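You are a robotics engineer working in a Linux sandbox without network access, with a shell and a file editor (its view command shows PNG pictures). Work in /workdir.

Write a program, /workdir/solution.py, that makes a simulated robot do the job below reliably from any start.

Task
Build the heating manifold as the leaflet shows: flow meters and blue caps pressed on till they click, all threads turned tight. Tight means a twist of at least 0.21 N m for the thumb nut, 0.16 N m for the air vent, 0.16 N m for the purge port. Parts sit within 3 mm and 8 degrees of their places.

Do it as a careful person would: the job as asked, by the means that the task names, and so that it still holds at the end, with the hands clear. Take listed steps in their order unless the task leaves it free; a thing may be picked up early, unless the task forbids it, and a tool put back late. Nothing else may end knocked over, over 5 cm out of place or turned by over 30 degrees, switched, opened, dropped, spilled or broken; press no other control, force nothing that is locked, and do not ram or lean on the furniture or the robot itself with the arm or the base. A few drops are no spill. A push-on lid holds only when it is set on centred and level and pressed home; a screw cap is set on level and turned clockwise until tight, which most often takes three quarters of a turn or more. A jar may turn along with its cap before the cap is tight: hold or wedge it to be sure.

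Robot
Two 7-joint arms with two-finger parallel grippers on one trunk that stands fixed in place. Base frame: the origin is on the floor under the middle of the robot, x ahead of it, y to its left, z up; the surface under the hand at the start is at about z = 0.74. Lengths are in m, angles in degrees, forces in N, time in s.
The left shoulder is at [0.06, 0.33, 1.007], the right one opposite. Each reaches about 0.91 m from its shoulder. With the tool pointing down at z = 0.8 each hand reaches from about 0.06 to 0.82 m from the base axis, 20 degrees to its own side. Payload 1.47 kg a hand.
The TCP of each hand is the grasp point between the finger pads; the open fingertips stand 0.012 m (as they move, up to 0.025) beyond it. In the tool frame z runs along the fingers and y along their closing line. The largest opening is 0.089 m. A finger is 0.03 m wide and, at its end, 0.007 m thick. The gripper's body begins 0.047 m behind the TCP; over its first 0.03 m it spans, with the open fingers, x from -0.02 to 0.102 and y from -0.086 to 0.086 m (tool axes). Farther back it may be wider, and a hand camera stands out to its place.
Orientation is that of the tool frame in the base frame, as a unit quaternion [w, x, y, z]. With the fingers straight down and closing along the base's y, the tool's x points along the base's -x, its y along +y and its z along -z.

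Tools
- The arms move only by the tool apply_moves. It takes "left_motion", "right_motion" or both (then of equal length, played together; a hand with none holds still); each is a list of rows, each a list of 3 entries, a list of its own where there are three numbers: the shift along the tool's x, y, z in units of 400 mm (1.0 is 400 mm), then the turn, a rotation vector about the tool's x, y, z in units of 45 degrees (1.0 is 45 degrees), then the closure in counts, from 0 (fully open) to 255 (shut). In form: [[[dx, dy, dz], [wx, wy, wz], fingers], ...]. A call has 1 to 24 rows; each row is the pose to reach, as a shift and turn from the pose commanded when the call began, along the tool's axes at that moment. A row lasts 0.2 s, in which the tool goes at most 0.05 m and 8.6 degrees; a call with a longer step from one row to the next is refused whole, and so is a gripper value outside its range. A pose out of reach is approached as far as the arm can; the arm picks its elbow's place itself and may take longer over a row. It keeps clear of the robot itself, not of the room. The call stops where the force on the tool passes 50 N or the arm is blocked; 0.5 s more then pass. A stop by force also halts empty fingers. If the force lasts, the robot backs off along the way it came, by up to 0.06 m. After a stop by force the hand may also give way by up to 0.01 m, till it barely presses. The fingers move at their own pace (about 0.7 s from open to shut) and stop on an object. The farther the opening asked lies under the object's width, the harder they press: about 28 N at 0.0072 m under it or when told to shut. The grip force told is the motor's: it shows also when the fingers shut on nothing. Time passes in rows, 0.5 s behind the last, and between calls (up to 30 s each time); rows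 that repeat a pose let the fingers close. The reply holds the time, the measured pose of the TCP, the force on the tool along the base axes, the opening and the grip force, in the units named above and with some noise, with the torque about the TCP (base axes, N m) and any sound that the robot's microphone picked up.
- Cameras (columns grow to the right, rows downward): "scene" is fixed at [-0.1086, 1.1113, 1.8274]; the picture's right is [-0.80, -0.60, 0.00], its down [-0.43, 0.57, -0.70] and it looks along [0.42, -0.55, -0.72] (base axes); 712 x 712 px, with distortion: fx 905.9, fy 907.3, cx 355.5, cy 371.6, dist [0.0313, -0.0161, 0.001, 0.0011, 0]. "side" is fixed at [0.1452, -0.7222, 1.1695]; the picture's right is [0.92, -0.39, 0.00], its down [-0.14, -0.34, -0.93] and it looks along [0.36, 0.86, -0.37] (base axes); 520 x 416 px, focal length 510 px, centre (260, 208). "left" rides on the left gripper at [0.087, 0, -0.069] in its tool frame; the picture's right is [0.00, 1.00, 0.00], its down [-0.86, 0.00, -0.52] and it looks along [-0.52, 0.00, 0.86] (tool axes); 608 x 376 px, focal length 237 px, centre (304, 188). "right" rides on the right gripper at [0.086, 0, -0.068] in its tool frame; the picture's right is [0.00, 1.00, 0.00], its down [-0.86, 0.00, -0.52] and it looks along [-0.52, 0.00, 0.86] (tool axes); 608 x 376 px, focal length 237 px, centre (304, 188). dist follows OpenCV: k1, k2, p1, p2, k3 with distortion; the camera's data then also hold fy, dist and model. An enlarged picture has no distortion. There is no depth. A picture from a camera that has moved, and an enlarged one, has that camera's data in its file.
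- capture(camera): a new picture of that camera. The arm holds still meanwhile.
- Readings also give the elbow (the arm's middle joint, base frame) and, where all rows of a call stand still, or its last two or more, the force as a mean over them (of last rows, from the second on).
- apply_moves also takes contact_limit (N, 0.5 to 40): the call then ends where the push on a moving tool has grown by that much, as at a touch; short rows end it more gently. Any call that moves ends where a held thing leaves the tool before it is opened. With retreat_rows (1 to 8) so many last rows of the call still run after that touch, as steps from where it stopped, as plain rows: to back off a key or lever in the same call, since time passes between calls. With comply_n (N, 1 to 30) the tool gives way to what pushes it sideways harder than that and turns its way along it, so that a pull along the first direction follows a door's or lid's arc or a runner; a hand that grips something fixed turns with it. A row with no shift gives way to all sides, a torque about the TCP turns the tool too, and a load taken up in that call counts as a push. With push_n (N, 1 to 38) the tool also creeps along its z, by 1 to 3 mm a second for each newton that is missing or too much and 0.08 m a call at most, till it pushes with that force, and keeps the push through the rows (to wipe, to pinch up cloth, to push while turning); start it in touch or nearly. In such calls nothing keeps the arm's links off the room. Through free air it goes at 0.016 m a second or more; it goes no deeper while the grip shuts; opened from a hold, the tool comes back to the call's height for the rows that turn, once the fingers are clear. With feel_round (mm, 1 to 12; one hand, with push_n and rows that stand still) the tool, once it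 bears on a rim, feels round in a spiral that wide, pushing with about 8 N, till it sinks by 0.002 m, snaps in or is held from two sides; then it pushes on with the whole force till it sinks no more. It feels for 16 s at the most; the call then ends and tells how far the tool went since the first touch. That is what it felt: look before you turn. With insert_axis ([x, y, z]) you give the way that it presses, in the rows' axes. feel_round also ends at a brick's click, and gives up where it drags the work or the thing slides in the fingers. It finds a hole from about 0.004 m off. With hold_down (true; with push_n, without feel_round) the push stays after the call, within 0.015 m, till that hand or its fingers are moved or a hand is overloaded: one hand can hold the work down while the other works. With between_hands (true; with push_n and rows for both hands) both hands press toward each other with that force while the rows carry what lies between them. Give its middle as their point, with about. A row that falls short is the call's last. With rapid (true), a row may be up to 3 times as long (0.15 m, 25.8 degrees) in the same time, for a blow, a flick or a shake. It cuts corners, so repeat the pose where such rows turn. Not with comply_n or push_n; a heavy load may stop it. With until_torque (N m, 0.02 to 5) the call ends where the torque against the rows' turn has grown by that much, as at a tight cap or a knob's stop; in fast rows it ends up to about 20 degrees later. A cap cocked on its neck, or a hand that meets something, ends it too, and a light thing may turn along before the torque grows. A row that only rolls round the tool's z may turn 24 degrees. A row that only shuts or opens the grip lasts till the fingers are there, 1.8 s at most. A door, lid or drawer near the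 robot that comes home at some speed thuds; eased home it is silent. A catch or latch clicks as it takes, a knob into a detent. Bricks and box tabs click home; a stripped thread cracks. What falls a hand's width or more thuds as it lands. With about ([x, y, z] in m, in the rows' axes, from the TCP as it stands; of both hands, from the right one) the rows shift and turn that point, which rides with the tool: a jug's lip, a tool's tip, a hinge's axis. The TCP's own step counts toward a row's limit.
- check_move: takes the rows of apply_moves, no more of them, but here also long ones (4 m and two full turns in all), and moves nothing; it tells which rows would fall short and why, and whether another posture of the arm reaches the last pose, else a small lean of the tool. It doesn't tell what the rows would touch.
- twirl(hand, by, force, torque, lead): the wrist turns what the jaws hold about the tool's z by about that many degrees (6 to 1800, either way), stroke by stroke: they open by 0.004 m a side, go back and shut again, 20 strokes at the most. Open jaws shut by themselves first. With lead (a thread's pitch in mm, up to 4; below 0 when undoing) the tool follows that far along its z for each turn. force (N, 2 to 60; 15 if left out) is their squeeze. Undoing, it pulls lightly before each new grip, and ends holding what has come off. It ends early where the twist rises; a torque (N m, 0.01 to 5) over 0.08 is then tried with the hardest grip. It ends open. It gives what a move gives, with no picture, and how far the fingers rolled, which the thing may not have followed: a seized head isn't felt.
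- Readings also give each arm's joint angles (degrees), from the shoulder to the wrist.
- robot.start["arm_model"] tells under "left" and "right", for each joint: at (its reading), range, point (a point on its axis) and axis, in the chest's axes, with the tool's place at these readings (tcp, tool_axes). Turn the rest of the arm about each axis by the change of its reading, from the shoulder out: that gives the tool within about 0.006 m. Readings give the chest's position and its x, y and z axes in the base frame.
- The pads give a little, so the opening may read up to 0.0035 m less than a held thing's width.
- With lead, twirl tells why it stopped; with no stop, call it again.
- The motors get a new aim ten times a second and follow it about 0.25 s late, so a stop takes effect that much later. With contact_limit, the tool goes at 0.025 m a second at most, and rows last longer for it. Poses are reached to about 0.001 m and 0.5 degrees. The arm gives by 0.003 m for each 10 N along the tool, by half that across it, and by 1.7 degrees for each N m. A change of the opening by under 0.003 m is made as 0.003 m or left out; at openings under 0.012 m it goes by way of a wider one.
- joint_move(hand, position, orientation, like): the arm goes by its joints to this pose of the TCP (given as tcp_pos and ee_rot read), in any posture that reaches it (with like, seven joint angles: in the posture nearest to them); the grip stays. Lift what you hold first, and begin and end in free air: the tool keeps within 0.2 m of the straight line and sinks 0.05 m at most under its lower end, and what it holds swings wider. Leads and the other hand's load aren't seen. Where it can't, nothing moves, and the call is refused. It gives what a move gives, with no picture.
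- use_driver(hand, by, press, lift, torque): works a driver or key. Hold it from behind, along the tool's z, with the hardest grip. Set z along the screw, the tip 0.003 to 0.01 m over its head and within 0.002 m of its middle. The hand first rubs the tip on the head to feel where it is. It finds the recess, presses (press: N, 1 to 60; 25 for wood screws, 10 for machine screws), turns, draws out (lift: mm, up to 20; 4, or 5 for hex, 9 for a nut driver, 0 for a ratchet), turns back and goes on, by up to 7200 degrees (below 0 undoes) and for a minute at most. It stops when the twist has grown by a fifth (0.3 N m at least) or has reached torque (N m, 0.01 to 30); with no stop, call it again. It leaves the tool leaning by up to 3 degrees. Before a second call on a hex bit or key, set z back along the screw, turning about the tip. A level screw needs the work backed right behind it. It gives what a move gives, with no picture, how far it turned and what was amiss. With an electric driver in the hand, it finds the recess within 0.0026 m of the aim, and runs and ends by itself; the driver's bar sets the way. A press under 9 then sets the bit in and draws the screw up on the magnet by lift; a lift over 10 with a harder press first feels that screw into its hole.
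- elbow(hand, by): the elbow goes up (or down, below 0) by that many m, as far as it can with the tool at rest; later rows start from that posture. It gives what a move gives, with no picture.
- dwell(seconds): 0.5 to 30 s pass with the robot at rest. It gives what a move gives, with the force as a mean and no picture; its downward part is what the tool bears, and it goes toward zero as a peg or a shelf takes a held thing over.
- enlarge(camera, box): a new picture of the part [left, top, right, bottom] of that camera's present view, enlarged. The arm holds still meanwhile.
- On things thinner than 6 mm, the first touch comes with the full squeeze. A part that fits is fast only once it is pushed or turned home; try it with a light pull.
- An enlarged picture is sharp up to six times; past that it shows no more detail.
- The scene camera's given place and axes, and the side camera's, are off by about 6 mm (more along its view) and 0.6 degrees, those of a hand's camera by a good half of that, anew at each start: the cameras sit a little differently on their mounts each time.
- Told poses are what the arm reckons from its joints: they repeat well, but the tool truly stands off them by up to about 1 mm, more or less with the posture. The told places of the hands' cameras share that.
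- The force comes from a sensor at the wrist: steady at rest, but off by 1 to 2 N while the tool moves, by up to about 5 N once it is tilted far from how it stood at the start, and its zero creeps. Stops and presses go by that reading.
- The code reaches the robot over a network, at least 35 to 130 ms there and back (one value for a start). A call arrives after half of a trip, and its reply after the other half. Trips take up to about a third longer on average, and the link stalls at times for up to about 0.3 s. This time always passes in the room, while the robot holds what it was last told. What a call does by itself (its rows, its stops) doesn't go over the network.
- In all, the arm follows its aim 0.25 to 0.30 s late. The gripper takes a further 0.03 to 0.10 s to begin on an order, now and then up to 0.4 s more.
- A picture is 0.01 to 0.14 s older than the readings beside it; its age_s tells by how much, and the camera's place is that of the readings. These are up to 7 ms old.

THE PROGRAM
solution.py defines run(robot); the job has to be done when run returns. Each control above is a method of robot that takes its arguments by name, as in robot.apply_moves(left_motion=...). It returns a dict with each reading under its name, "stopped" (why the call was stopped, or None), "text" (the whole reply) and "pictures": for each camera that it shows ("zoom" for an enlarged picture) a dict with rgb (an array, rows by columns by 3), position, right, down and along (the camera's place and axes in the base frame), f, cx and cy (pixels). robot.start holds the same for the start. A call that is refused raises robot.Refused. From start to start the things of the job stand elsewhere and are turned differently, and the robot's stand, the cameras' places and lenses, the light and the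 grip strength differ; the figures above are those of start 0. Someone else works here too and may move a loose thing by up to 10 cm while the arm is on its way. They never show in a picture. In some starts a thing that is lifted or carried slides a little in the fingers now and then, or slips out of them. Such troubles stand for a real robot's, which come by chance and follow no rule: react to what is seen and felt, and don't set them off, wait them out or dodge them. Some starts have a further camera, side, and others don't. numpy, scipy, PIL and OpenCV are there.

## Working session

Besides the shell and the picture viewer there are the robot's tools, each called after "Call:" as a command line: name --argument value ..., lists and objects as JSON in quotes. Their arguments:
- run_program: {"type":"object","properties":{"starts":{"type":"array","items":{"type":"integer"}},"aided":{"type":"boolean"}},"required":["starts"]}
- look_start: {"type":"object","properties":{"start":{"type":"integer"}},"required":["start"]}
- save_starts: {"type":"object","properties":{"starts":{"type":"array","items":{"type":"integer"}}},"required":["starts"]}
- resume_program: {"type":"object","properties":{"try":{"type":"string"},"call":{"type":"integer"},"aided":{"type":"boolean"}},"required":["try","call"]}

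Start 0 reads:
time: 0.0
left_tcp_pos: [0.3968, 0.2377, 1.0625]
left_ee_rot: [-0.001, 0.0, 1.0, 0.001]
left_contact_force: [0.0, 0.0, 0.0]
left_torque: [0.0, 0.0, 0.0]
left_opening: 0.0889
left_grasp_force: 0.0
left_joint angles: [35.9, -26.4, -16.2, 125.4, -7.3, 80.3, -157.5]
left_elbow: [-0.001, 0.3923, 1.2921]
right_tcp_pos: [0.4284, -0.1751, 1.0754]
right_ee_rot: [0.0, 0.0, 1.0, 0.0]
right_contact_force: [0.0, 0.0, 0.0]
right_torque: [0.0, 0.0, 0.0]
right_opening: 0.0889
right_grasp_force: 0.1
right_joint angles: [83.6, -25.9, -48.4, 114.3, -19.2, 83.9, -139.6]
right_elbow: [0.0879, -0.43, 1.2859]
chest position: [-0.0001, -0.0002, 1.007]
chest axes: [[1.0, 0.0004, 0.0], [-0.0004, 1.0, 0.0], [0.0, 0.0, 1.0]]
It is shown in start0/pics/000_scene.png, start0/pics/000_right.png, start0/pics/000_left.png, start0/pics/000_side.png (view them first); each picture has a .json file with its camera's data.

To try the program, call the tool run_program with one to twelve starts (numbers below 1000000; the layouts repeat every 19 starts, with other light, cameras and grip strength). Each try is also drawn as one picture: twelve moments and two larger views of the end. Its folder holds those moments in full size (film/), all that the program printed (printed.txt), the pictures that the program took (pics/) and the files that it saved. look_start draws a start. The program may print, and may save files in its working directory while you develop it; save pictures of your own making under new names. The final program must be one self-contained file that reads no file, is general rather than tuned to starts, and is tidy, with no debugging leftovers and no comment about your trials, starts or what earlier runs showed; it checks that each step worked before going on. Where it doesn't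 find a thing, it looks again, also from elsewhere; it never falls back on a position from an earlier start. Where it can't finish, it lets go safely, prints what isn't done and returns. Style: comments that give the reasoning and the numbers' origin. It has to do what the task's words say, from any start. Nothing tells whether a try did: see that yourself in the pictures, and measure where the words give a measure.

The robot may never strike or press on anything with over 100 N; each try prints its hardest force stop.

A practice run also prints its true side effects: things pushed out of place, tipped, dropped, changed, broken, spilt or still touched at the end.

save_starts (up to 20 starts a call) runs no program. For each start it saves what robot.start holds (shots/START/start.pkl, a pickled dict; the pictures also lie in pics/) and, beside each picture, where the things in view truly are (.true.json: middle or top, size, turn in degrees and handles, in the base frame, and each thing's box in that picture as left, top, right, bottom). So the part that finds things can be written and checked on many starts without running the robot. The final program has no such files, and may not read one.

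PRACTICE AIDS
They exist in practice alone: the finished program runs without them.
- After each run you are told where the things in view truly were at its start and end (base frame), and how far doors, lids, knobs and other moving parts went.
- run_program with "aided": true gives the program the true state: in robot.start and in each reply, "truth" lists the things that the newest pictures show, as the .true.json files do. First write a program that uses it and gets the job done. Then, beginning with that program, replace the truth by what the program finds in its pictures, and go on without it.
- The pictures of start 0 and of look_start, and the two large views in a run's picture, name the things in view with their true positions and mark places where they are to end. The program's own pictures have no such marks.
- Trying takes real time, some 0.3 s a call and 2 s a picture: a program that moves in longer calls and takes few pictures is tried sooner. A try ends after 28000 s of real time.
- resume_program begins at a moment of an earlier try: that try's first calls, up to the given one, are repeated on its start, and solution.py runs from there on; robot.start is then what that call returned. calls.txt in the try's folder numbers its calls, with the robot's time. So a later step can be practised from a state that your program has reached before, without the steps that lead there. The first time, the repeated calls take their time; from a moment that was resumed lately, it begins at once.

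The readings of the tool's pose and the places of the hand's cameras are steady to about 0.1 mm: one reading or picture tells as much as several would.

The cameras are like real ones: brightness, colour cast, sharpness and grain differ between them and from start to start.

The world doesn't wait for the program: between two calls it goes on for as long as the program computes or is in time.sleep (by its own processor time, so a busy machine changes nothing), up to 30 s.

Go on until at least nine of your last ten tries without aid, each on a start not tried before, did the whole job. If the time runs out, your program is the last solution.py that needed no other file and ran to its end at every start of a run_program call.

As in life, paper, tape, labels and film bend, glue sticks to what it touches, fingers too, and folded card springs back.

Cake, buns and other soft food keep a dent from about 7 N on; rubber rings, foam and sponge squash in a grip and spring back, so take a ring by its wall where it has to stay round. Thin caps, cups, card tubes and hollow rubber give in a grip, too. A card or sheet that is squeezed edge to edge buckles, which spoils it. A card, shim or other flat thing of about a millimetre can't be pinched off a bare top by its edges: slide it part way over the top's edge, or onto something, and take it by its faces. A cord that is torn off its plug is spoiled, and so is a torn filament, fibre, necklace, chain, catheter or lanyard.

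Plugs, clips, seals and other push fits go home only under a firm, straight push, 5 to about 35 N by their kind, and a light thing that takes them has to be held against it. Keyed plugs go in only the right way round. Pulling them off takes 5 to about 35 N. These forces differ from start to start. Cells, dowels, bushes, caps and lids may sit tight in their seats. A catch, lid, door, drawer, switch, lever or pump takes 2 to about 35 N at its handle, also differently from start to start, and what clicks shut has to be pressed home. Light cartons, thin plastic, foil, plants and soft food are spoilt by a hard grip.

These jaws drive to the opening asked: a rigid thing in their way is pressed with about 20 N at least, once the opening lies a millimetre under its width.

```bash
cd /workdir; ls -laR . | head -50; cat start0/pics/*.json; nproc; free -g; python3 -c "import cv2, scipy, numpy; print(cv2.__version__, scipy.__version__, numpy.__version__)"
```

```text
.:
total 16
drwxr-xr-x  4 agent agent 4096 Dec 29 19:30 .
drwxr-xr-x 22 root  root  4096 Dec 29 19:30 ..
drwxr-xr-x  2 agent agent 4096 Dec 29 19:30 pics
drwxr-xr-x  3 agent agent 4096 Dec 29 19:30 start0

./pics:
total 8
drwxr-xr-x 2 agent agent 4096 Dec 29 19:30 .
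drwxr-xr-x 4 agent agent 4096 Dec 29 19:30 ..

./start0:
total 12
drwxr-xr-x 3 agent agent 4096 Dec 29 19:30 .
drwxr-xr-x 4 agent agent 4096 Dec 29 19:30 ..
drwxr-xr-x 2 agent agent 4096 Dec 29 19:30 pics

./start0/pics:
total 1788
drwxr-xr-x 2 agent agent   4096 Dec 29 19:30 .
drwxr-xr-x 3 agent agent   4096 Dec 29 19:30 ..
-rw-r--r-- 1 agent agent    196 Jan  1  1970 000_left.json
-rw-r--r-- 1 agent agent 295998 Jan  1  1970 000_left.png
-rw-r--r-- 1 agent agent    193 Jan  1  1970 000_right.json
-rw-r--r-- 1 agent agent 375698 Jan  1  1970 000_right.png
-rw-r--r-- 1 agent agent    276 Jan  1  1970 000_scene.json
-rw-r--r-- 1 agent agent 756213 Jan  1  1970 000_scene.png
-rw-r--r-- 1 agent agent    198 Jan  1  1970 000_side.json
-rw-r--r-- 1 agent agent 369747 Jan  1  1970 000_side.png
{"position": [0.3106, 0.2379, 1.1321], "right": [0.0024, 1.0, 0.0009], "down": [0.8574, -0.0025, 0.5147], "along": [0.5147, -0.0005, -0.8574], "f": 237.3, "cx": 304.0, "cy": 188.0, "age_s": 0.039}{"position": [0.3425, -0.175, 1.1428], "right": [0.001, 1.0, 0.0001], "down": [0.856, -0.0008, 0.5169], "along": [0.5169, -0.0004, -0.856], "f": 237.3, "cx": 304.0, "cy": 188.0, "age_s": 0.049}{"position": [-0.1086, 1.1113, 1.8274], "right": [-0.7972, -0.6037, 0.0], "down": [-0.4335, 0.5724, -0.6961], "along": [0.4202, -0.5549, -0.718], "f": 905.9, "cx": 355.5, "cy": 371.6, "fy": 907.3, "dist": [0.0313, -0.0161, 0.001, 0.0011, 0], "model": "radial", "age_s": 0.066}{"position": [0.1452, -0.7222, 1.1695], "right": [0.9211, -0.3893, 0.0], "down": [-0.1427, -0.3377, -0.9304], "along": [0.3622, 0.857, -0.3666], "f": 509.5, "cx": 260.0, "cy": 208.0, "age_s": 0.061}2
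               total        used        free      shared  buff/cache   available
Mem:               3           0           3           0           0           3
Swap:              0           0           0
4.12.0 1.16.1 2.3.5
```

View /workdir/start0/pics/000_scene.png

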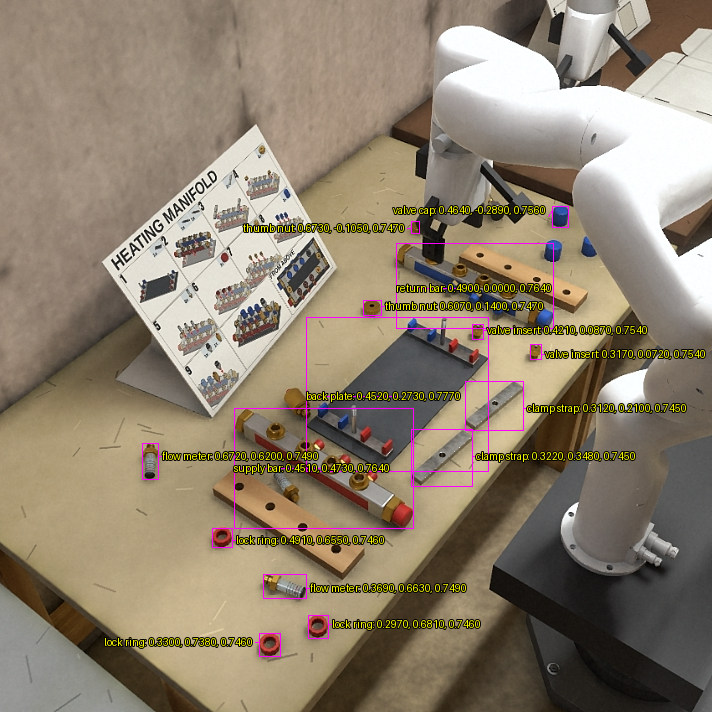

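View /workdir/start0/pics/000_right.png

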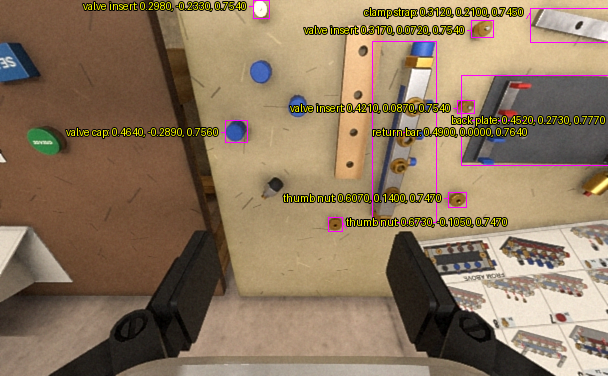

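View /workdir/start0/pics/000_left.png

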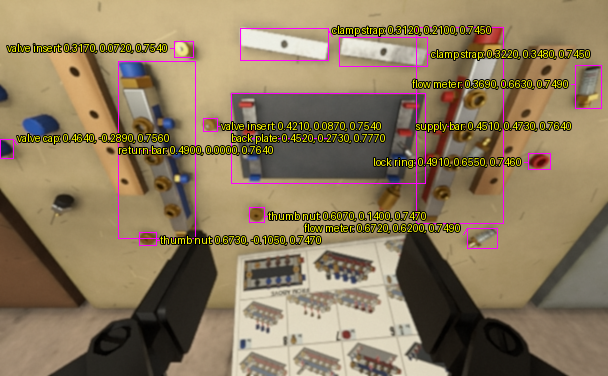

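View /workdir/start0/pics/000_side.png

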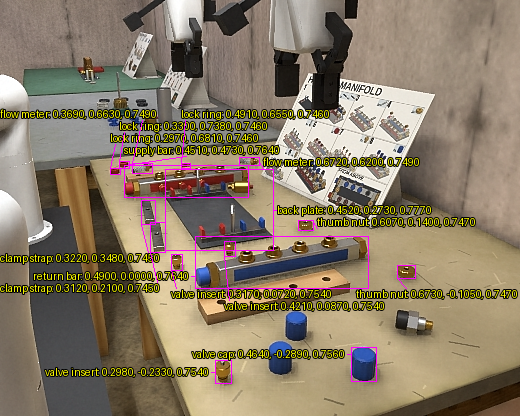

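Call:
save_starts --starts '[0,1,2,3,4,5,6,7,8,9,10,11,12,13,14,15,16,17,18]'

```text
shots/0: start.pkl, pics/000_scene.true.json, pics/000_right.true.json, pics/000_left.true.json, pics/000_side.true.json
shots/1: start.pkl, pics/000_scene.true.json, pics/000_right.true.json, pics/000_left.true.json, pics/000_side.true.json
shots/2: start.pkl, pics/000_scene.true.json, pics/000_right.true.json, pics/000_left.true.json, pics/000_side.true.json
shots/3: start.pkl, pics/000_scene.true.json, pics/000_right.true.json, pics/000_left.true.json, pics/000_side.true.json
shots/4: start.pkl, pics/000_scene.true.json, pics/000_right.true.json, pics/000_left.true.json, pics/000_side.true.json
shots/5: start.pkl, pics/000_scene.true.json, pics/000_right.true.json, pics/000_left.true.json, pics/000_side.true.json
shots/6: start.pkl, pics/000_scene.true.json, pics/000_right.true.json, pics/000_left.true.json, pics/000_side.true.json
shots/7: start.pkl, pics/000_scene.true.json, pics/000_right.true.json, pics/000_left.true.json, pics/000_side.true.json
shots/8: start.pkl, pics/000_scene.true.json, pics/000_right.true.json, pics/000_left.true.json, pics/000_side.true.json
shots/9: start.pkl, pics/000_scene.true.json, pics/000_right.true.json, pics/000_left.true.json, pics/000_side.true.json
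shots/10: start.pkl, pics/000_scene.true.json, pics/000_right.true.json, pics/000_left.true.json, pics/000_side.true.json
shots/11: start.pkl, pics/000_scene.true.json, pics/000_right.true.json, pics/000_left.true.json, pics/000_side.true.json
shots/12: start.pkl, pics/000_scene.true.json, pics/000_right.true.json, pics/000_left.true.json, pics/000_side.true.json
shots/13: start.pkl, pics/000_scene.true.json, pics/000_right.true.json, pics/000_left.true.json, pics/000_side.true.json
shots/14: start.pkl, pics/000_scene.true.json, pics/000_right.true.json, pics/000_left.true.json, pics/000_side.true.json
shots/15: start.pkl, pics/000_scene.true.json, pics/000_right.true.json, pics/000_left.true.json, pics/000_side.true.json
shots/16: start.pkl, pics/000_scene.true.json, pics/000_right.true.json, pics/000_left.true.json, pics/000_side.true.json
shots/17: start.pkl, pics/000_scene.true.json, pics/000_right.true.json, pics/000_left.true.json, pics/000_side.true.json
shots/18: start.pkl, pics/000_scene.true.json, pics/000_right.true.json, pics/000_left.true.json, pics/000_side.true.json
```

```bash
cd /workdir; ls -R shots/0; cat shots/0/pics/000_scene.true.json; echo; python3 -c "
import pickle
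d=pickle.load(open('shots/0/start.pkl','rb'))
for k,v in d.items():
    if k=='pictures':
        for c,p in v.items(): print(c,{a:(b.shape if hasattr(b,'shape') and b.ndim>1 else b) for a,b in p.items()})
    else: print(k,repr(v))
"
```

```text
shots/0:
pics
start.pkl

shots/0/pics:
000_left.json
000_left.png
000_left.true.json
000_right.json
000_right.png
000_right.true.json
000_scene.json
000_scene.png
000_scene.true.json
000_side.json
000_side.png
000_side.true.json
{"time_s": 0.0, "things": [{"name": "back plate", "centre": [0.452, 0.273, 0.777], "size": [0.3, 0.15, 0.074], "yaw": -90.0, "tilt": 0, "foot_top_z": [0.74, 0.814], "box": [306, 317, 488, 471]}, {"name": "supply bar", "centre": [0.451, 0.473, 0.764], "size": [0.314, 0.057, 0.048], "yaw": 0.0, "tilt": 0, "foot_top_z": [0.74, 0.788], "box": [234, 408, 413, 528]}, {"name": "return bar", "centre": [0.49, 0.0, 0.764], "size": [0.314, 0.057, 0.048], "yaw": -1.0, "tilt": 0, "foot_top_z": [0.74, 0.788], "box": [396, 243, 553, 328]}, {"name": "clamp strap", "centre": [0.322, 0.348, 0.745], "size": [0.02, 0.12, 0.01], "yaw": -7.0, "tilt": 0, "foot_top_z": [0.74, 0.75], "box": [411, 429, 472, 486]}, {"name": "clamp strap", "centre": [0.312, 0.21, 0.745], "size": [0.02, 0.12, 0.01], "yaw": -9.0, "tilt": 0, "foot_top_z": [0.74, 0.75], "box": [465, 381, 523, 430]}, {"name": "lock ring", "centre": [0.297, 0.681, 0.746], "size": [0.026, 0.026, 0.012], "yaw": 53.0, "tilt": 0, "foot_top_z": [0.74, 0.752], "box": [308, 615, 328, 638]}, {"name": "valve insert", "centre": [0.298, -0.233, 0.754], "size": [0.019, 0.019, 0.028], "yaw": 32.0, "tilt": 0, "foot_top_z": [0.74, 0.768]}, {"name": "lock ring", "centre": [0.33, 0.738, 0.746], "size": [0.026, 0.026, 0.012], "yaw": 57.0, "tilt": 0, "foot_top_z": [0.74, 0.752], "box": [259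, 633, 280, 656]}, {"name": "valve insert", "centre": [0.317, 0.072, 0.754], "size": [0.019, 0.019, 0.028], "yaw": 54.0, "tilt": 0, "foot_top_z": [0.74, 0.768], "box": [530, 344, 541, 359]}, {"name": "lock ring", "centre": [0.491, 0.655, 0.746], "size": [0.026, 0.026, 0.012], "yaw": -175.0, "tilt": 0, "foot_top_z": [0.74, 0.752], "box": [212, 528, 232, 547]}, {"name": "valve insert", "centre": [0.421, 0.087, 0.754], "size": [0.019, 0.019, 0.028], "yaw": 44.0, "tilt": 0, "foot_top_z": [0.74, 0.768], "box": [472, 324, 483, 339]}, {"name": "thumb nut", "centre": [0.607, 0.14, 0.747], "size": [0.03, 0.03, 0.014], "yaw": 133.0, "tilt": 0, "foot_top_z": [0.74, 0.754], "box": [363, 300, 381, 315]}, {"name": "thumb nut", "centre": [0.673, -0.105, 0.747], "size": [0.03, 0.03, 0.014], "yaw": 84.0, "tilt": 0, "foot_top_z": [0.74, 0.754], "box": [411, 221, 419, 233]}, {"name": "flow meter", "centre": [0.672, 0.62, 0.749], "size": [0.02, 0.024, 0.058], "yaw": 134.0, "tilt": 94, "foot_top_z": [0.737, 0.762], "box": [142, 443, 158, 479]}, {"name": "valve cap", "centre": [0.464, -0.289, 0.756], "size": [0.03, 0.03, 0.031], "yaw": 177.0, "tilt": 0, "foot_top_z": [0.74, 0.771], "box": [552, 206, 568, 227]}, {"name": "flow meter", "centre": [0.369, 0.663, 0.749], "size": [0.02, 0.024, 0.058], "yaw": -164.0, "tilt": 94, "foot_top_z": [0.737, 0.762], "box": [263, 574, 306, 598]}]}
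stopped None
text 'time: 0.0\nleft_tcp_pos: [0.3968, 0.2377, 1.0625]\nleft_ee_rot: [-0.001, 0.0, 1.0, 0.001]\nleft_contact_force: [0.0, 0.0, 0.0]\nleft_torque: [0.0, 0.0, 0.0]\nleft_opening: 0.0889\nleft_grasp_force: 0.0\nleft_joint angles: [35.9, -26.4, -16.2, 125.4, -7.3, 80.3, -157.5]\nleft_elbow: [-0.001, 0.3923, 1.2921]\nright_tcp_pos: [0.4284, -0.1751, 1.0754]\nright_ee_rot: [0.0, 0.0, 1.0, 0.0]\nright_contact_force: [0.0, 0.0, 0.0]\nright_torque: [0.0, 0.0, 0.0]\nright_opening: 0.0889\nright_grasp_force: 0.1\nright_joint angles: [83.6, -25.9, -48.4, 114.3, -19.2, 83.9, -139.6]\nright_elbow: [0.0879, -0.43, 1.2859]\nchest position: [-0.0001, -0.0002, 1.007]\nchest axes: [[1.0, 0.0004, 0.0], [-0.0004, 1.0, 0.0], [0.0, 0.0, 1.0]]'
time 0.0
left_tcp_pos [0.3968, 0.2377, 1.0625]
left_ee_rot [-0.001, 0.0, 1.0, 0.001]
left_contact_force [0.0, 0.0, 0.0]
left_torque [0.0, 0.0, 0.0]
left_opening 0.0889
left_grasp_force 0.0
left_joint angles [35.9, -26.4, -16.2, 125.4, -7.3, 80.3, -157.5]
left_elbow [-0.001, 0.3923, 1.2921]
right_tcp_pos [0.4284, -0.1751, 1.0754]
right_ee_rot [0.0, 0.0, 1.0, 0.0]
right_contact_force [0.0, 0.0, 0.0]
right_torque [0.0, 0.0, 0.0]
right_opening 0.0889
right_grasp_force 0.1
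right_joint angles [83.6, -25.9, -48.4, 114.3, -19.2, 83.9, -139.6]
right_elbow [0.0879, -0.43, 1.2859]
chest position [-0.0001, -0.0002, 1.007]
chest axes [[1.0, 0.0004, 0.0], [-0.0004, 1.0, 0.0], [0.0, 0.0, 1.0]]
scene {'position': array([-0.1086,  1.1113,  1.8274]), 'right': array([-0.7972, -0.6037,  0.    ]), 'down': array([-0.4335,  0.5724, -0.6961]), 'along': array([ 0.4202, -0.5549, -0.718 ]), 'f': 905.9, 'cx': 355.5, 'cy': 371.6, 'fy': 907.3, 'dist': array([ 0.0313, -0.0161,  0.001 ,  0.0011,  0.    ]), 'model': 'radial', 'age_s': 0.066, 'rgb': (712, 712, 3)}
right {'position': array([ 0.3425, -0.175 ,  1.1428]), 'right': array([1.e-03, 1.e+00, 1.e-04]), 'down': array([ 8.560e-01, -8.000e-04,  5.169e-01]), 'along': array([ 5.169e-01, -4.000e-04, -8.560e-01]), 'f': 237.3, 'cx': 304.0, 'cy': 188.0, 'age_s': 0.049, 'rgb': (376, 608, 3)}
left {'position': array([0.3106, 0.2379, 1.1321]), 'right': array([2.4e-03, 1.0e+00, 9.0e-04]), 'down': array([ 0.8574, -0.0025,  0.5147]), 'along': array([ 5.147e-01, -5.000e-04, -8.574e-01]), 'f': 237.3, 'cx': 304.0, 'cy': 188.0, 'age_s': 0.039, 'rgb': (376, 608, 3)}
side {'position': array([ 0.1452, -0.7222,  1.1695]), 'right': array([ 0.9211, -0.3893,  0.    ]), 'down': array([-0.1427, -0.3377, -0.9304]), 'along': array([ 0.3622,  0.857 , -0.3666]), 'f': 509.5, 'cx': 260.0, 'cy': 208.0, 'age_s': 0.061, 'rgb': (416, 520, 3)}
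arm_model {'left': {'at': [35.89, -26.43, -16.21, 125.38, -7.27, 80.31, -157.53], 'range': [[-175.0, 175.0], [-116.0, 118.0], [-175.0, 175.0], [-3.0, 181.0], [-175.0, 175.0], [-95.0, 178.0], [-175.0, 175.0]], 'point': [[0.06, 0.33, 0.0], [0.06, 0.33, 0.0], [-0.0457, 0.4065, 0.2624], [-0.0005, 0.3919, 0.2848], [0.3271, 0.2665, 0.3023], [0.3271, 0.2665, 0.3023], [0.3971, 0.2375, 0.2052]], 'axis': [[0.0, 0.0, -1.0], [0.5863, 0.8101, 0.0], [0.3606, -0.261, -0.8955], [0.3604, 0.9245, -0.1243], [-0.9102, 0.3777, 0.17], [0.3833, 0.9236, 0.0004], [0.0015, -0.001, 1.0]], 'slides': [False, False, False, False, False, False, False], 'tcp': [0.3969, 0.2376, 0.0554], 'tool_axes': [[-1.0, 0.0012, 0.0015], [0.0012, 1.0, 0.001], [-0.0015, 0.001, -1.0]]}, 'right': {'at': [83.62, -25.92, -48.4, 114.33, -19.23, 83.87, -139.65], 'range': [[-175.0, 175.0], [-116.0, 118.0], [-175.0, 175.0], [-3.0, 181.0], [-175.0, 175.0], [-95.0, 178.0], [-175.0, 175.0]], 'point': [[0.06, -0.33, 0.0], [0.06, -0.33, 0.0], [0.0458, -0.4573, 0.2635], [0.0883, -0.4305, 0.2788], [0.3702, -0.2243, 0.3152], [0.3702, -0.2243, 0.3152], [0.4282, -0.1751, 0.2182]], 'axis': [[0.0, 0.0, 1.0], [-0.9938, 0.1111, 0.0], [-0.0486, -0.4344, 0.8994], [-0.585, 0.7422, 0.3269], [0.7577, 0.644, -0.1062], [-0.6477, 0.7619, -0.0006], [0.0008, -0.0001, -1.0]], 'slides': [False, False, False, False, False, False, False], 'tcp': [0.4283, -0.1751, 0.0684], 'tool_axes': [[-1.0, -0.0002, -0.0008], [-0.0002, 1.0, -0.0001], [0.0008, -0.0001, -1.0]]}}
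```

```bash
cd /workdir; cat > mont.py <<'E'
import sys,cv2,numpy as np
def mont(files,out,cols,scale=1.0):
    ims=[cv2.imread(f) if isinstance(f,str) else f for f in files]
    ims=[cv2.resize(i,None,fx=scale,fy=scale,interpolation=cv2.INTER_AREA if scale<1 else cv2.INTER_CUBIC) for i in ims]
    h=max(i.shape[0] for i in ims); w=max(i.shape[1] for i in ims)
    rows=(len(ims)+cols-1)//cols
    M=np.zeros((rows*h,cols*w,3),np.uint8)
    for k,i in enumerate(ims):
        r,c=divmod(k,cols); M[r*h:r*h+i.shape[0],c*w:c*w+i.shape[1]]=i
    cv2.imwrite(out,M)
if __name__=='__main__':
    mont(sys.argv[4:],sys.argv[1],int(sys.argv[2]),float(sys.argv[3]))
E
mkdir -p v; python3 mont.py v/a.png 3 0.8 shots/{1,2,3,4,5,6}/pics/000_scene.png; python3 mont.py v/b.png 3 0.8 shots/{7,8,9,10,11,12}/pics/000_scene.png;  python3 mont.py v/c.png 3 0.8 shots/{13,14,15,16,17,18}/pics/000_scene.png
python3 - <<'E'
import json,glob
for s in range(19):
    T={}
    for f in glob.glob(f'shots/{s}/pics/*.true.json'):
        for t in json.load(open(f))['things']:
            T[(t['name'],tuple(t['centre']))]=t
    print(s,len(T))
    for k in sorted(T):
        t=T[k]
        if s<2 or t['name'] in('back plate','supply bar','return bar'): print('   ',t['name'],t['centre'],t['size'],t['yaw'],t['tilt'],{a:b for a,b in t.items() if a not in('name','centre','size','yaw','tilt','box','foot_top_z')})
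E
```

```text
0 16
    back plate [0.452, 0.273, 0.777] [0.3, 0.15, 0.074] -90.0 0 {}
    clamp strap [0.312, 0.21, 0.745] [0.02, 0.12, 0.01] -9.0 0 {}
    clamp strap [0.322, 0.348, 0.745] [0.02, 0.12, 0.01] -7.0 0 {}
    flow meter [0.369, 0.663, 0.749] [0.02, 0.024, 0.058] -164.0 94 {}
    flow meter [0.672, 0.62, 0.749] [0.02, 0.024, 0.058] 134.0 94 {}
    lock ring [0.297, 0.681, 0.746] [0.026, 0.026, 0.012] 53.0 0 {}
    lock ring [0.33, 0.738, 0.746] [0.026, 0.026, 0.012] 57.0 0 {}
    lock ring [0.491, 0.655, 0.746] [0.026, 0.026, 0.012] -175.0 0 {}
    return bar [0.49, 0.0, 0.764] [0.314, 0.057, 0.048] -1.0 0 {}
    supply bar [0.451, 0.473, 0.764] [0.314, 0.057, 0.048] 0.0 0 {}
    thumb nut [0.607, 0.14, 0.747] [0.03, 0.03, 0.014] 133.0 0 {}
    thumb nut [0.673, -0.105, 0.747] [0.03, 0.03, 0.014] 84.0 0 {}
    valve cap [0.464, -0.289, 0.756] [0.03, 0.03, 0.031] 177.0 0 {}
    valve insert [0.298, -0.233, 0.754] [0.019, 0.019, 0.028] 32.0 0 {}
    valve insert [0.317, 0.072, 0.754] [0.019, 0.019, 0.028] 54.0 0 {}
    valve insert [0.421, 0.087, 0.754] [0.019, 0.019, 0.028] 44.0 0 {}
1 16
    back plate [0.404, 0.171, 0.777] [0.3, 0.15, 0.074] -94.0 0 {}
    clamp strap [0.245, 0.327, 0.745] [0.02, 0.12, 0.01] 167.0 0 {}
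    clamp strap [0.254, 0.145, 0.745] [0.02, 0.12, 0.01] -14.0 0 {}
    flow meter [0.285, 0.634, 0.749] [0.02, 0.024, 0.058] -85.0 94 {}
    flow meter [0.646, 0.488, 0.749] [0.02, 0.024, 0.058] -140.0 94 {}
    lock ring [0.232, 0.464, 0.746] [0.026, 0.026, 0.012] -172.0 0 {}
    lock ring [0.399, 0.595, 0.746] [0.026, 0.026, 0.012] -47.0 0 {}
    lock ring [0.632, 0.629, 0.746] [0.026, 0.026, 0.012] -114.0 0 {}
    return bar [0.398, -0.053, 0.764] [0.314, 0.057, 0.048] 4.0 0 {}
    supply bar [0.456, 0.397, 0.764] [0.314, 0.057, 0.048] 0.0 0 {}
    thumb nut [0.565, 0.293, 0.747] [0.03, 0.03, 0.014] -155.0 0 {}
    thumb nut [0.567, 0.181, 0.747] [0.03, 0.03, 0.014] 62.0 0 {}
    valve cap [0.579, -0.139, 0.756] [0.03, 0.03, 0.031] -165.0 0 {}
    valve insert [0.262, -0.206, 0.754] [0.019, 0.019, 0.028] 130.0 0 {}
    valve insert [0.506, -0.222, 0.754] [0.019, 0.019, 0.028] 6.0 0 {}
    valve insert [0.595, 0.101, 0.754] [0.019, 0.019, 0.028] -151.0 0 {}
2 16
    back plate [0.48, 0.091, 0.777] [0.3, 0.15, 0.074] -90.0 0 {}
    return bar [0.441, -0.145, 0.764] [0.314, 0.057, 0.048] -8.0 0 {}
    supply bar [0.451, 0.323, 0.764] [0.314, 0.057, 0.048] 0.0 0 {}
3 16
    back plate [0.415, 0.145, 0.777] [0.3, 0.15, 0.074] -90.0 0 {}
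    return bar [0.401, -0.082, 0.764] [0.314, 0.057, 0.048] 0.0 0 {}
    supply bar [0.442, 0.366, 0.764] [0.314, 0.057, 0.048] 2.0 0 {}
4 16
    back plate [0.515, 0.195, 0.777] [0.3, 0.15, 0.074] -90.0 0 {}
    return bar [0.549, -0.035, 0.764] [0.314, 0.057, 0.048] -2.0 0 {}
    supply bar [0.483, 0.408, 0.764] [0.314, 0.057, 0.048] -4.0 0 {}
5 16
    back plate [0.474, 0.241, 0.777] [0.3, 0.15, 0.074] -91.0 0 {}
    return bar [0.428, 0.008, 0.764] [0.314, 0.057, 0.048] 5.0 0 {}
    supply bar [0.513, 0.487, 0.764] [0.314, 0.057, 0.048] 179.0 0 {}
6 16
    back plate [0.445, 0.197, 0.777] [0.3, 0.15, 0.074] -96.0 0 {}
    return bar [0.465, -0.032, 0.764] [0.314, 0.057, 0.048] 1.0 0 {}
    supply bar [0.444, 0.422, 0.764] [0.314, 0.057, 0.048] 0.0 0 {}
7 16
    back plate [0.414, 0.234, 0.777] [0.3, 0.15, 0.074] -94.0 0 {}
    return bar [0.426, 0.002, 0.764] [0.314, 0.057, 0.048] -1.0 0 {}
    supply bar [0.401, 0.473, 0.764] [0.314, 0.057, 0.048] 0.0 0 {}
8 16
    back plate [0.392, 0.223, 0.777] [0.3, 0.15, 0.074] -90.0 0 {}
    return bar [0.377, -0.017, 0.764] [0.314, 0.057, 0.048] 1.0 0 {}
    supply bar [0.509, 0.506, 0.764] [0.314, 0.057, 0.048] 179.0 0 {}
9 16
    back plate [0.539, 0.272, 0.777] [0.3, 0.15, 0.074] -89.0 0 {}
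    return bar [0.597, -0.011, 0.764] [0.314, 0.057, 0.048] -4.0 0 {}
    supply bar [0.551, 0.473, 0.764] [0.314, 0.057, 0.048] 0.0 0 {}
10 16
    back plate [0.458, 0.157, 0.777] [0.3, 0.15, 0.074] -90.0 0 {}
    return bar [0.496, -0.068, 0.764] [0.314, 0.057, 0.048] -8.0 0 {}
    supply bar [0.451, 0.373, 0.764] [0.314, 0.057, 0.048] 0.0 0 {}
11 16
    back plate [0.463, 0.272, 0.777] [0.3, 0.15, 0.074] -93.0 0 {}
    return bar [0.43, 0.008, 0.764] [0.314, 0.057, 0.048] -1.0 0 {}
    supply bar [0.447, 0.478, 0.764] [0.314, 0.057, 0.048] -1.0 0 {}
12 16
    back plate [0.583, 0.268, 0.777] [0.3, 0.15, 0.074] -84.0 0 {}
    return bar [0.587, -0.008, 0.764] [0.314, 0.057, 0.048] 4.0 0 {}
    supply bar [0.531, 0.489, 0.764] [0.314, 0.057, 0.048] 0.0 0 {}
13 16
    back plate [0.528, 0.286, 0.777] [0.3, 0.15, 0.074] -89.0 0 {}
    return bar [0.501, 0.065, 0.764] [0.314, 0.057, 0.048] -1.0 0 {}
    supply bar [0.497, 0.544, 0.764] [0.314, 0.057, 0.048] 4.0 0 {}
14 16
    back plate [0.444, 0.278, 0.777] [0.3, 0.15, 0.074] -91.0 0 {}
    return bar [0.383, 0.039, 0.764] [0.314, 0.057, 0.048] 0.0 0 {}
    supply bar [0.399, 0.539, 0.764] [0.314, 0.057, 0.048] 0.0 0 {}
15 16
    back plate [0.475, 0.312, 0.777] [0.3, 0.15, 0.074] -87.0 0 {}
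    return bar [0.437, 0.074, 0.764] [0.314, 0.057, 0.048] 3.0 0 {}
    supply bar [0.421, 0.517, 0.764] [0.314, 0.057, 0.048] 1.0 0 {}
16 16
    back plate [0.512, 0.197, 0.777] [0.3, 0.15, 0.074] -89.0 0 {}
    return bar [0.47, -0.047, 0.764] [0.314, 0.057, 0.048] 2.0 0 {}
    supply bar [0.536, 0.445, 0.764] [0.314, 0.057, 0.048] 2.0 0 {}
17 16
    back plate [0.422, 0.22, 0.777] [0.3, 0.15, 0.074] -91.0 0 {}
    return bar [0.38, -0.007, 0.764] [0.314, 0.057, 0.048] -3.0 0 {}
    supply bar [0.401, 0.473, 0.764] [0.314, 0.057, 0.048] 0.0 0 {}
18 16
    back plate [0.551, 0.254, 0.777] [0.3, 0.15, 0.074] -89.0 0 {}
    return bar [0.607, 0.002, 0.764] [0.314, 0.057, 0.048] -1.0 0 {}
    supply bar [0.529, 0.489, 0.764] [0.314, 0.057, 0.048] -2.0 0 {}
```

View /workdir/v/a.png

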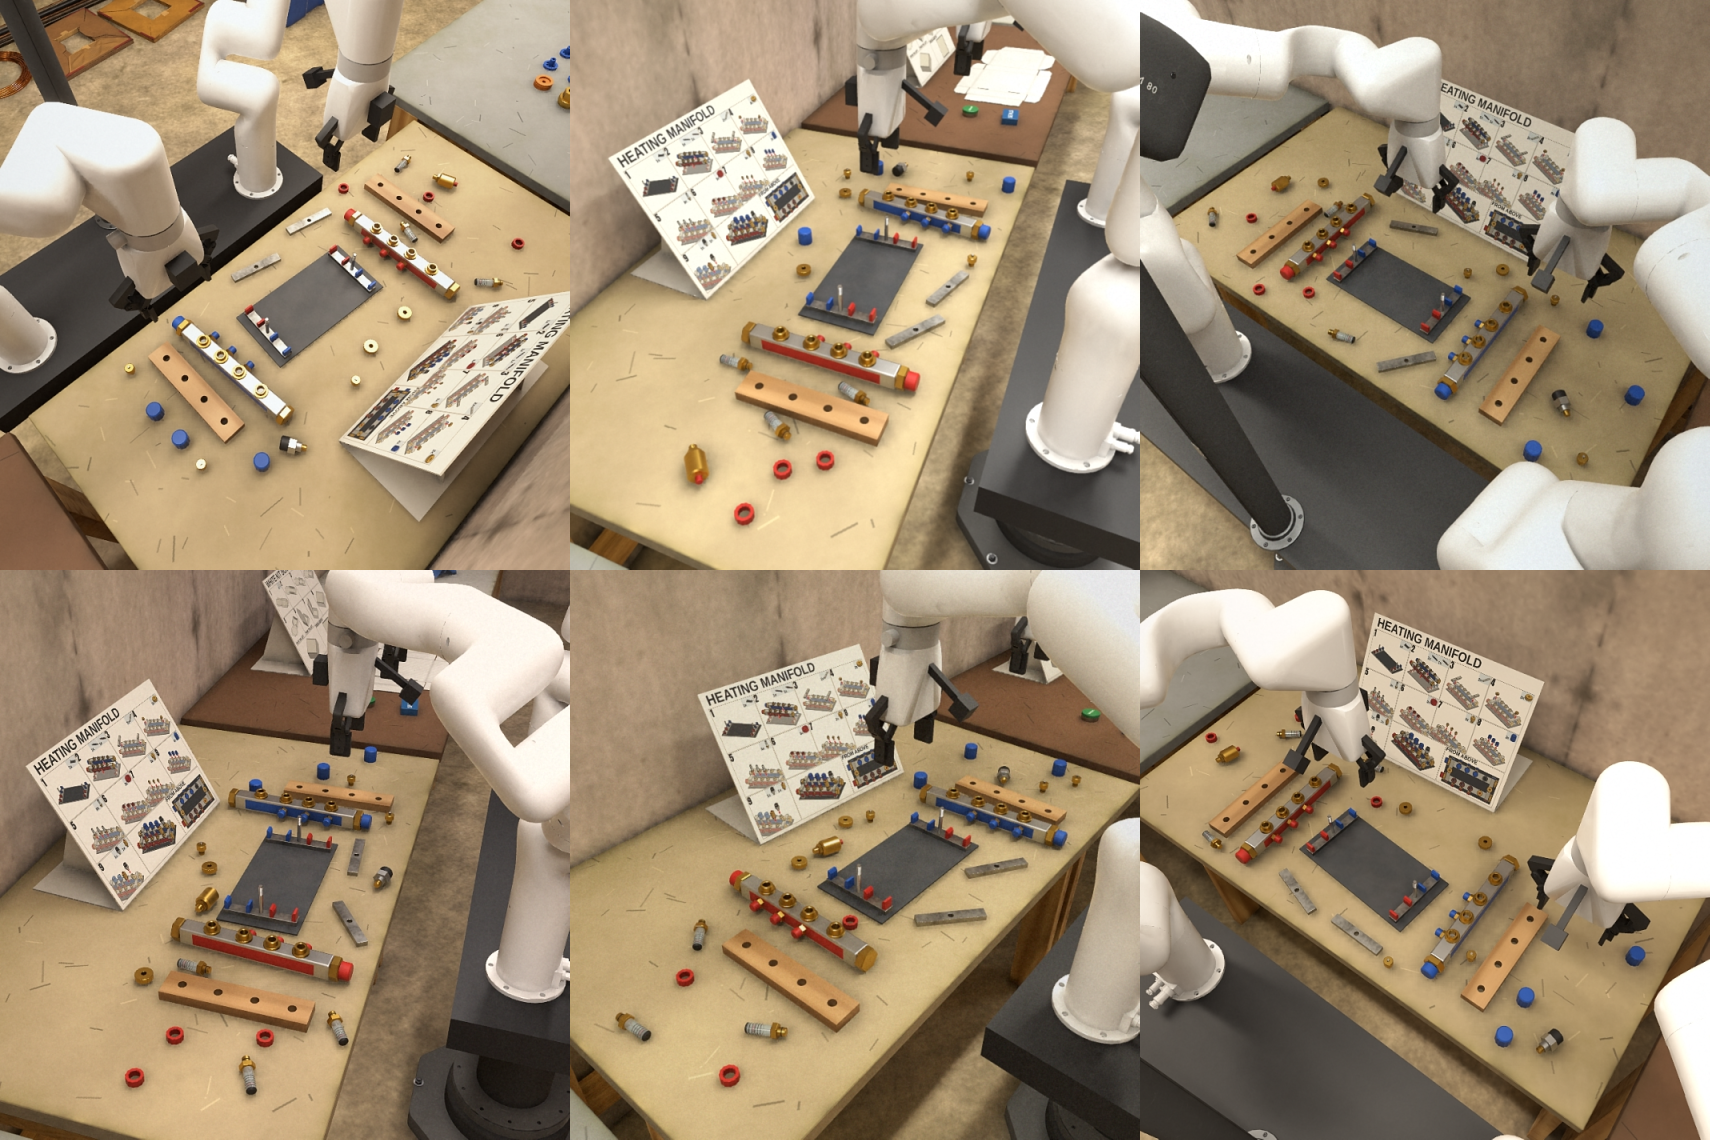

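View /workdir/v/b.png

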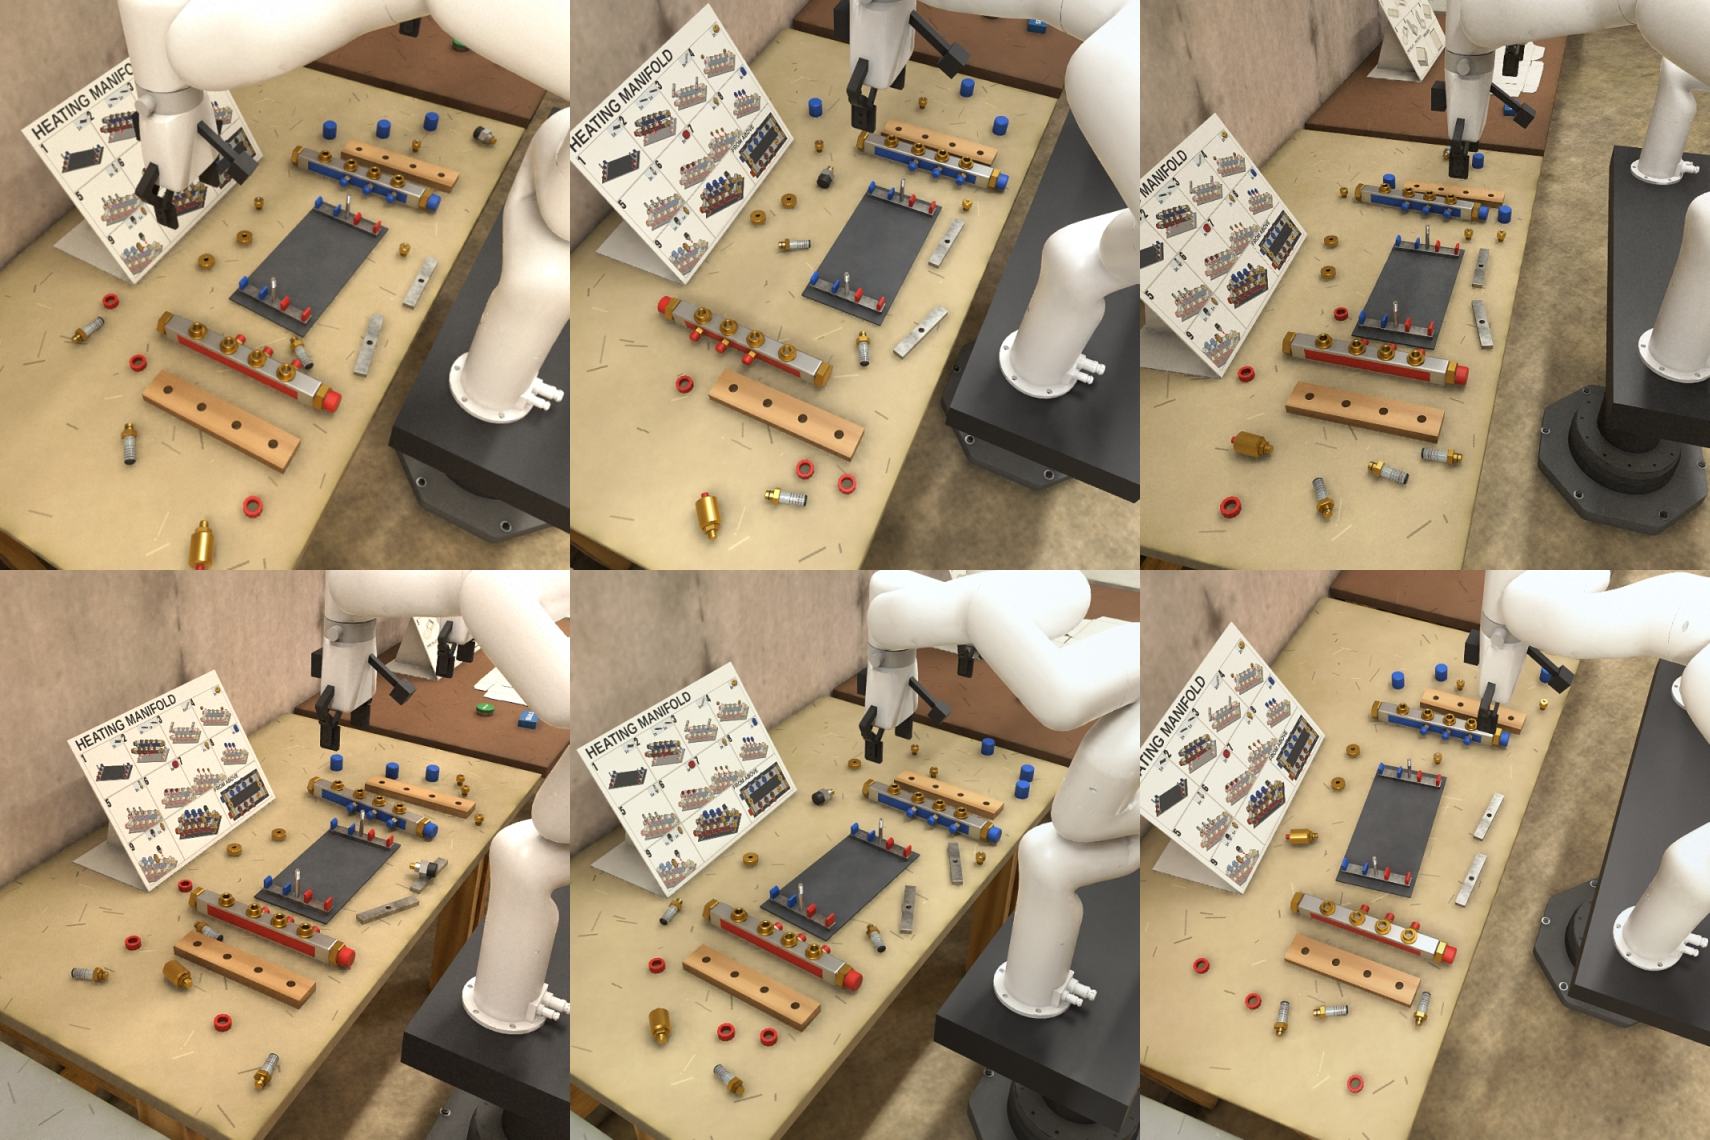

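View /workdir/v/c.png

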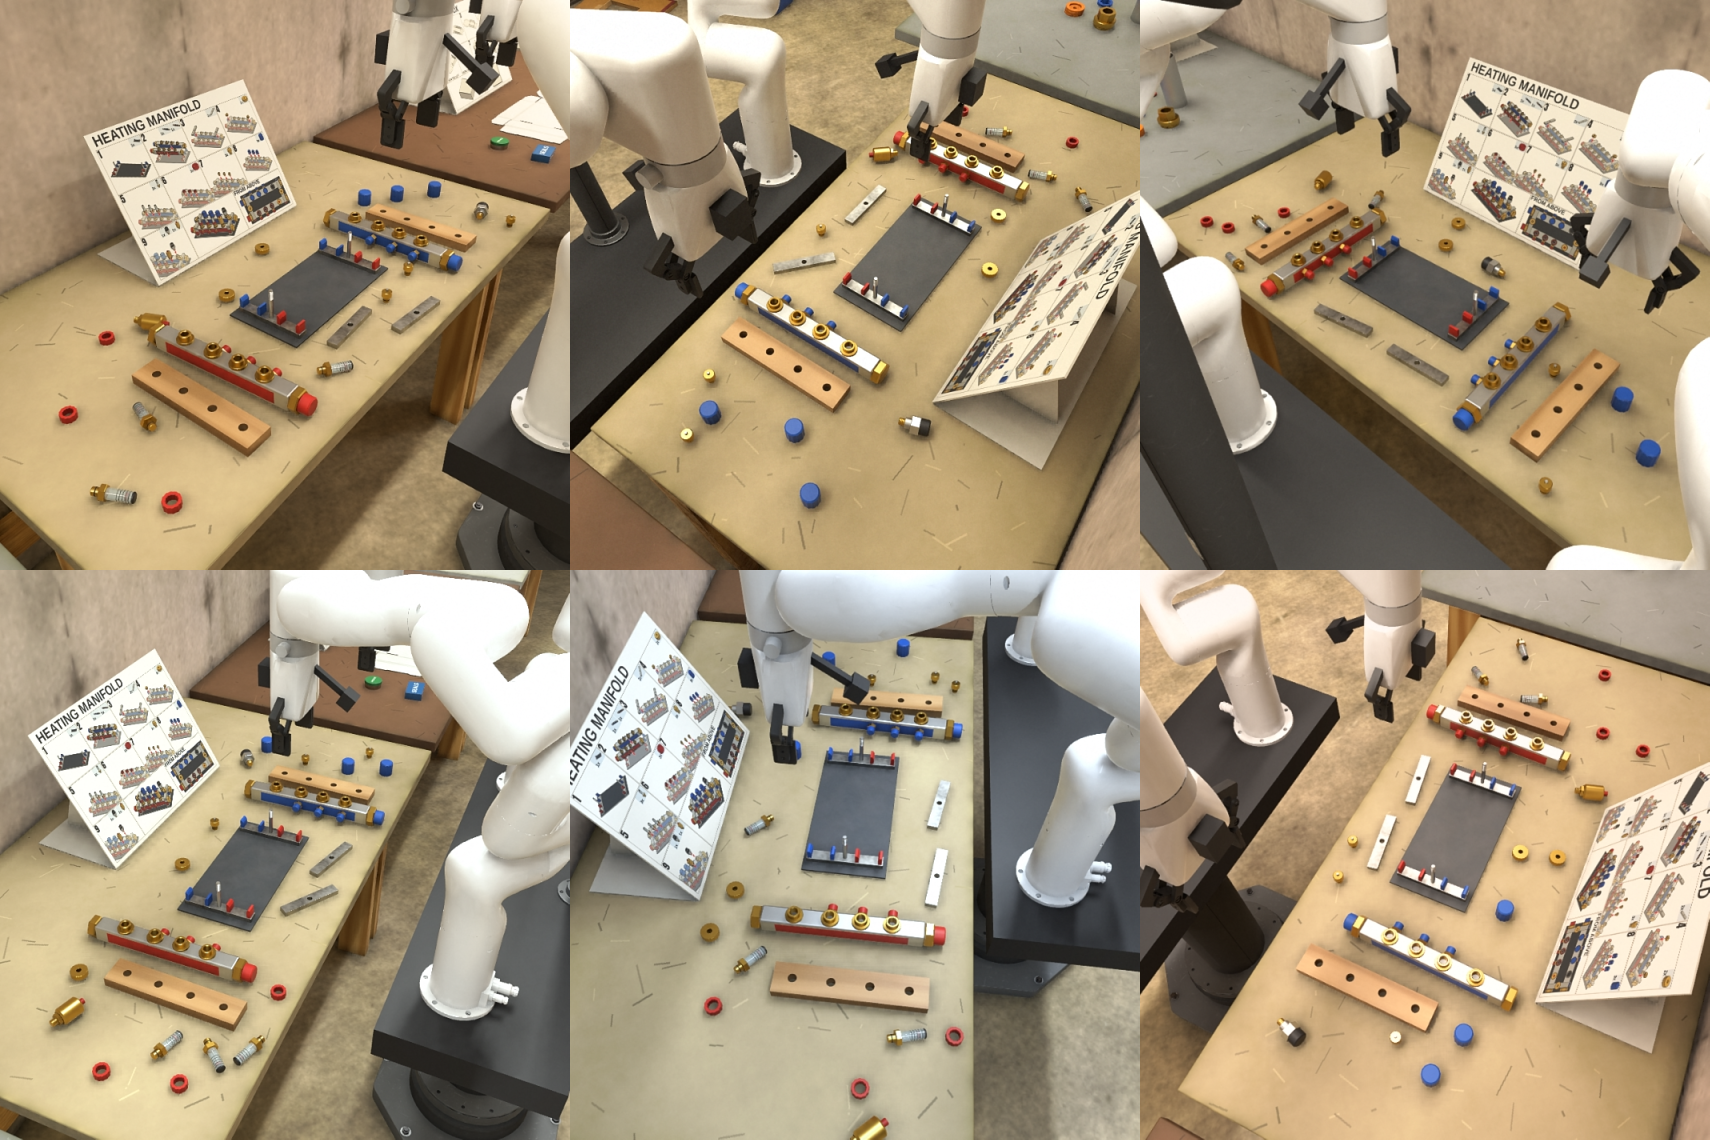

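```bash
cd /workdir; cat > base.py <<'E'
import numpy as np, cv2, pickle
from scipy.spatial.transform import Rotation as Rot
def q2R(q): return Rot.from_quat([q[1],q[2],q[3],q[0]]).as_matrix()
def R2q(R):
    x,y,z,w=Rot.from_matrix(R).as_quat(); return [w,x,y,z]
def Rz(d): return Rot.from_euler('z',d,degrees=True).as_matrix()
def Ry(d): return Rot.from_euler('y',d,degrees=True).as_matrix()
def Rx(d): return Rot.from_euler('x',d,degrees=True).as_matrix()
DOWN=np.diag([-1.,1,-1])
class Arm:
    def __init__(s,robot,side):
        s.r=robot; s.side=side; s.last=robot.start
        s.p=np.array(robot.start[side+'_tcp_pos']); s.R=q2R(robot.start[side+'_ee_rot']); s.g=0
    def rows(s,poses):
        out=[]
        for p,R,g in poses:
            out.append([list(map(float,s.R.T@(p-s.p)/0.4)),list(map(float,Rot.from_matrix(s.R.T@R).as_rotvec(degrees=True)/45)),float(g)])
        return out
    def go(s,p=None,R=None,g=None,step=0.04,astep=8,**kw):
        p=s.p if p is None else np.array(p,float); R=s.R if R is None else R; g=s.g if g is None else g
        rv=Rot.from_matrix(s.R.T@R).as_rotvec()
        n=max(1,int(np.ceil(max(np.linalg.norm(p-s.p)/step,np.degrees(np.linalg.norm(rv))/astep))))
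        P=[(s.p+(p-s.p)*k/n,s.R@Rot.from_rotvec(rv*k/n).as_matrix(),g) for k in range(1,n+1)]
        while P:
            c,P=P[:20],P[20:]
            r=s.r.apply_moves(**{s.side+'_motion':s.rows(c)},**kw); s.last=r
            if r['stopped']:
                s.sync(r); s.g=g; return r
            s.p,s.R,s.g=c[-1]
        return r
    def sync(s,r):
        s.p=np.array(r[s.side+'_tcp_pos']); s.R=q2R(r[s.side+'_ee_rot'])
E
cat base.py > solution.py; cat >> solution.py <<'E'
def run(robot):
    L=Arm(robot,'left')
    r=L.go([0.50,0.27,0.93],Ry(-25)@DOWN)
    print(r['text']); print(r.keys(), r['pictures'].keys())
    print(L.p,L.R)
    r=robot.capture(camera='left'); print(r['text']); print(r.keys())
    r=robot.enlarge(camera='left',box=[150,0,450,220]); print(r['text'])
    print({k:(v.shape if k=='rgb' else v) for k,v in r['pictures']['zoom'].items()})
    for b in ([180,20,304,110],[304,20,428,110],[180,90,304,190],[304,90,428,190]):
        r=robot.enlarge(camera='left',box=b)
        print({k:(v.shape if k=='rgb' else v) for k,v in r['pictures']['zoom'].items()})
    r=robot.enlarge(camera='scene',box=[100,120,340,420])
    print({k:(v.shape if k=='rgb' else v) for k,v in r['pictures']['zoom'].items()})
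    print([m for m in dir(robot)])
E
```

```text
(no output)
```

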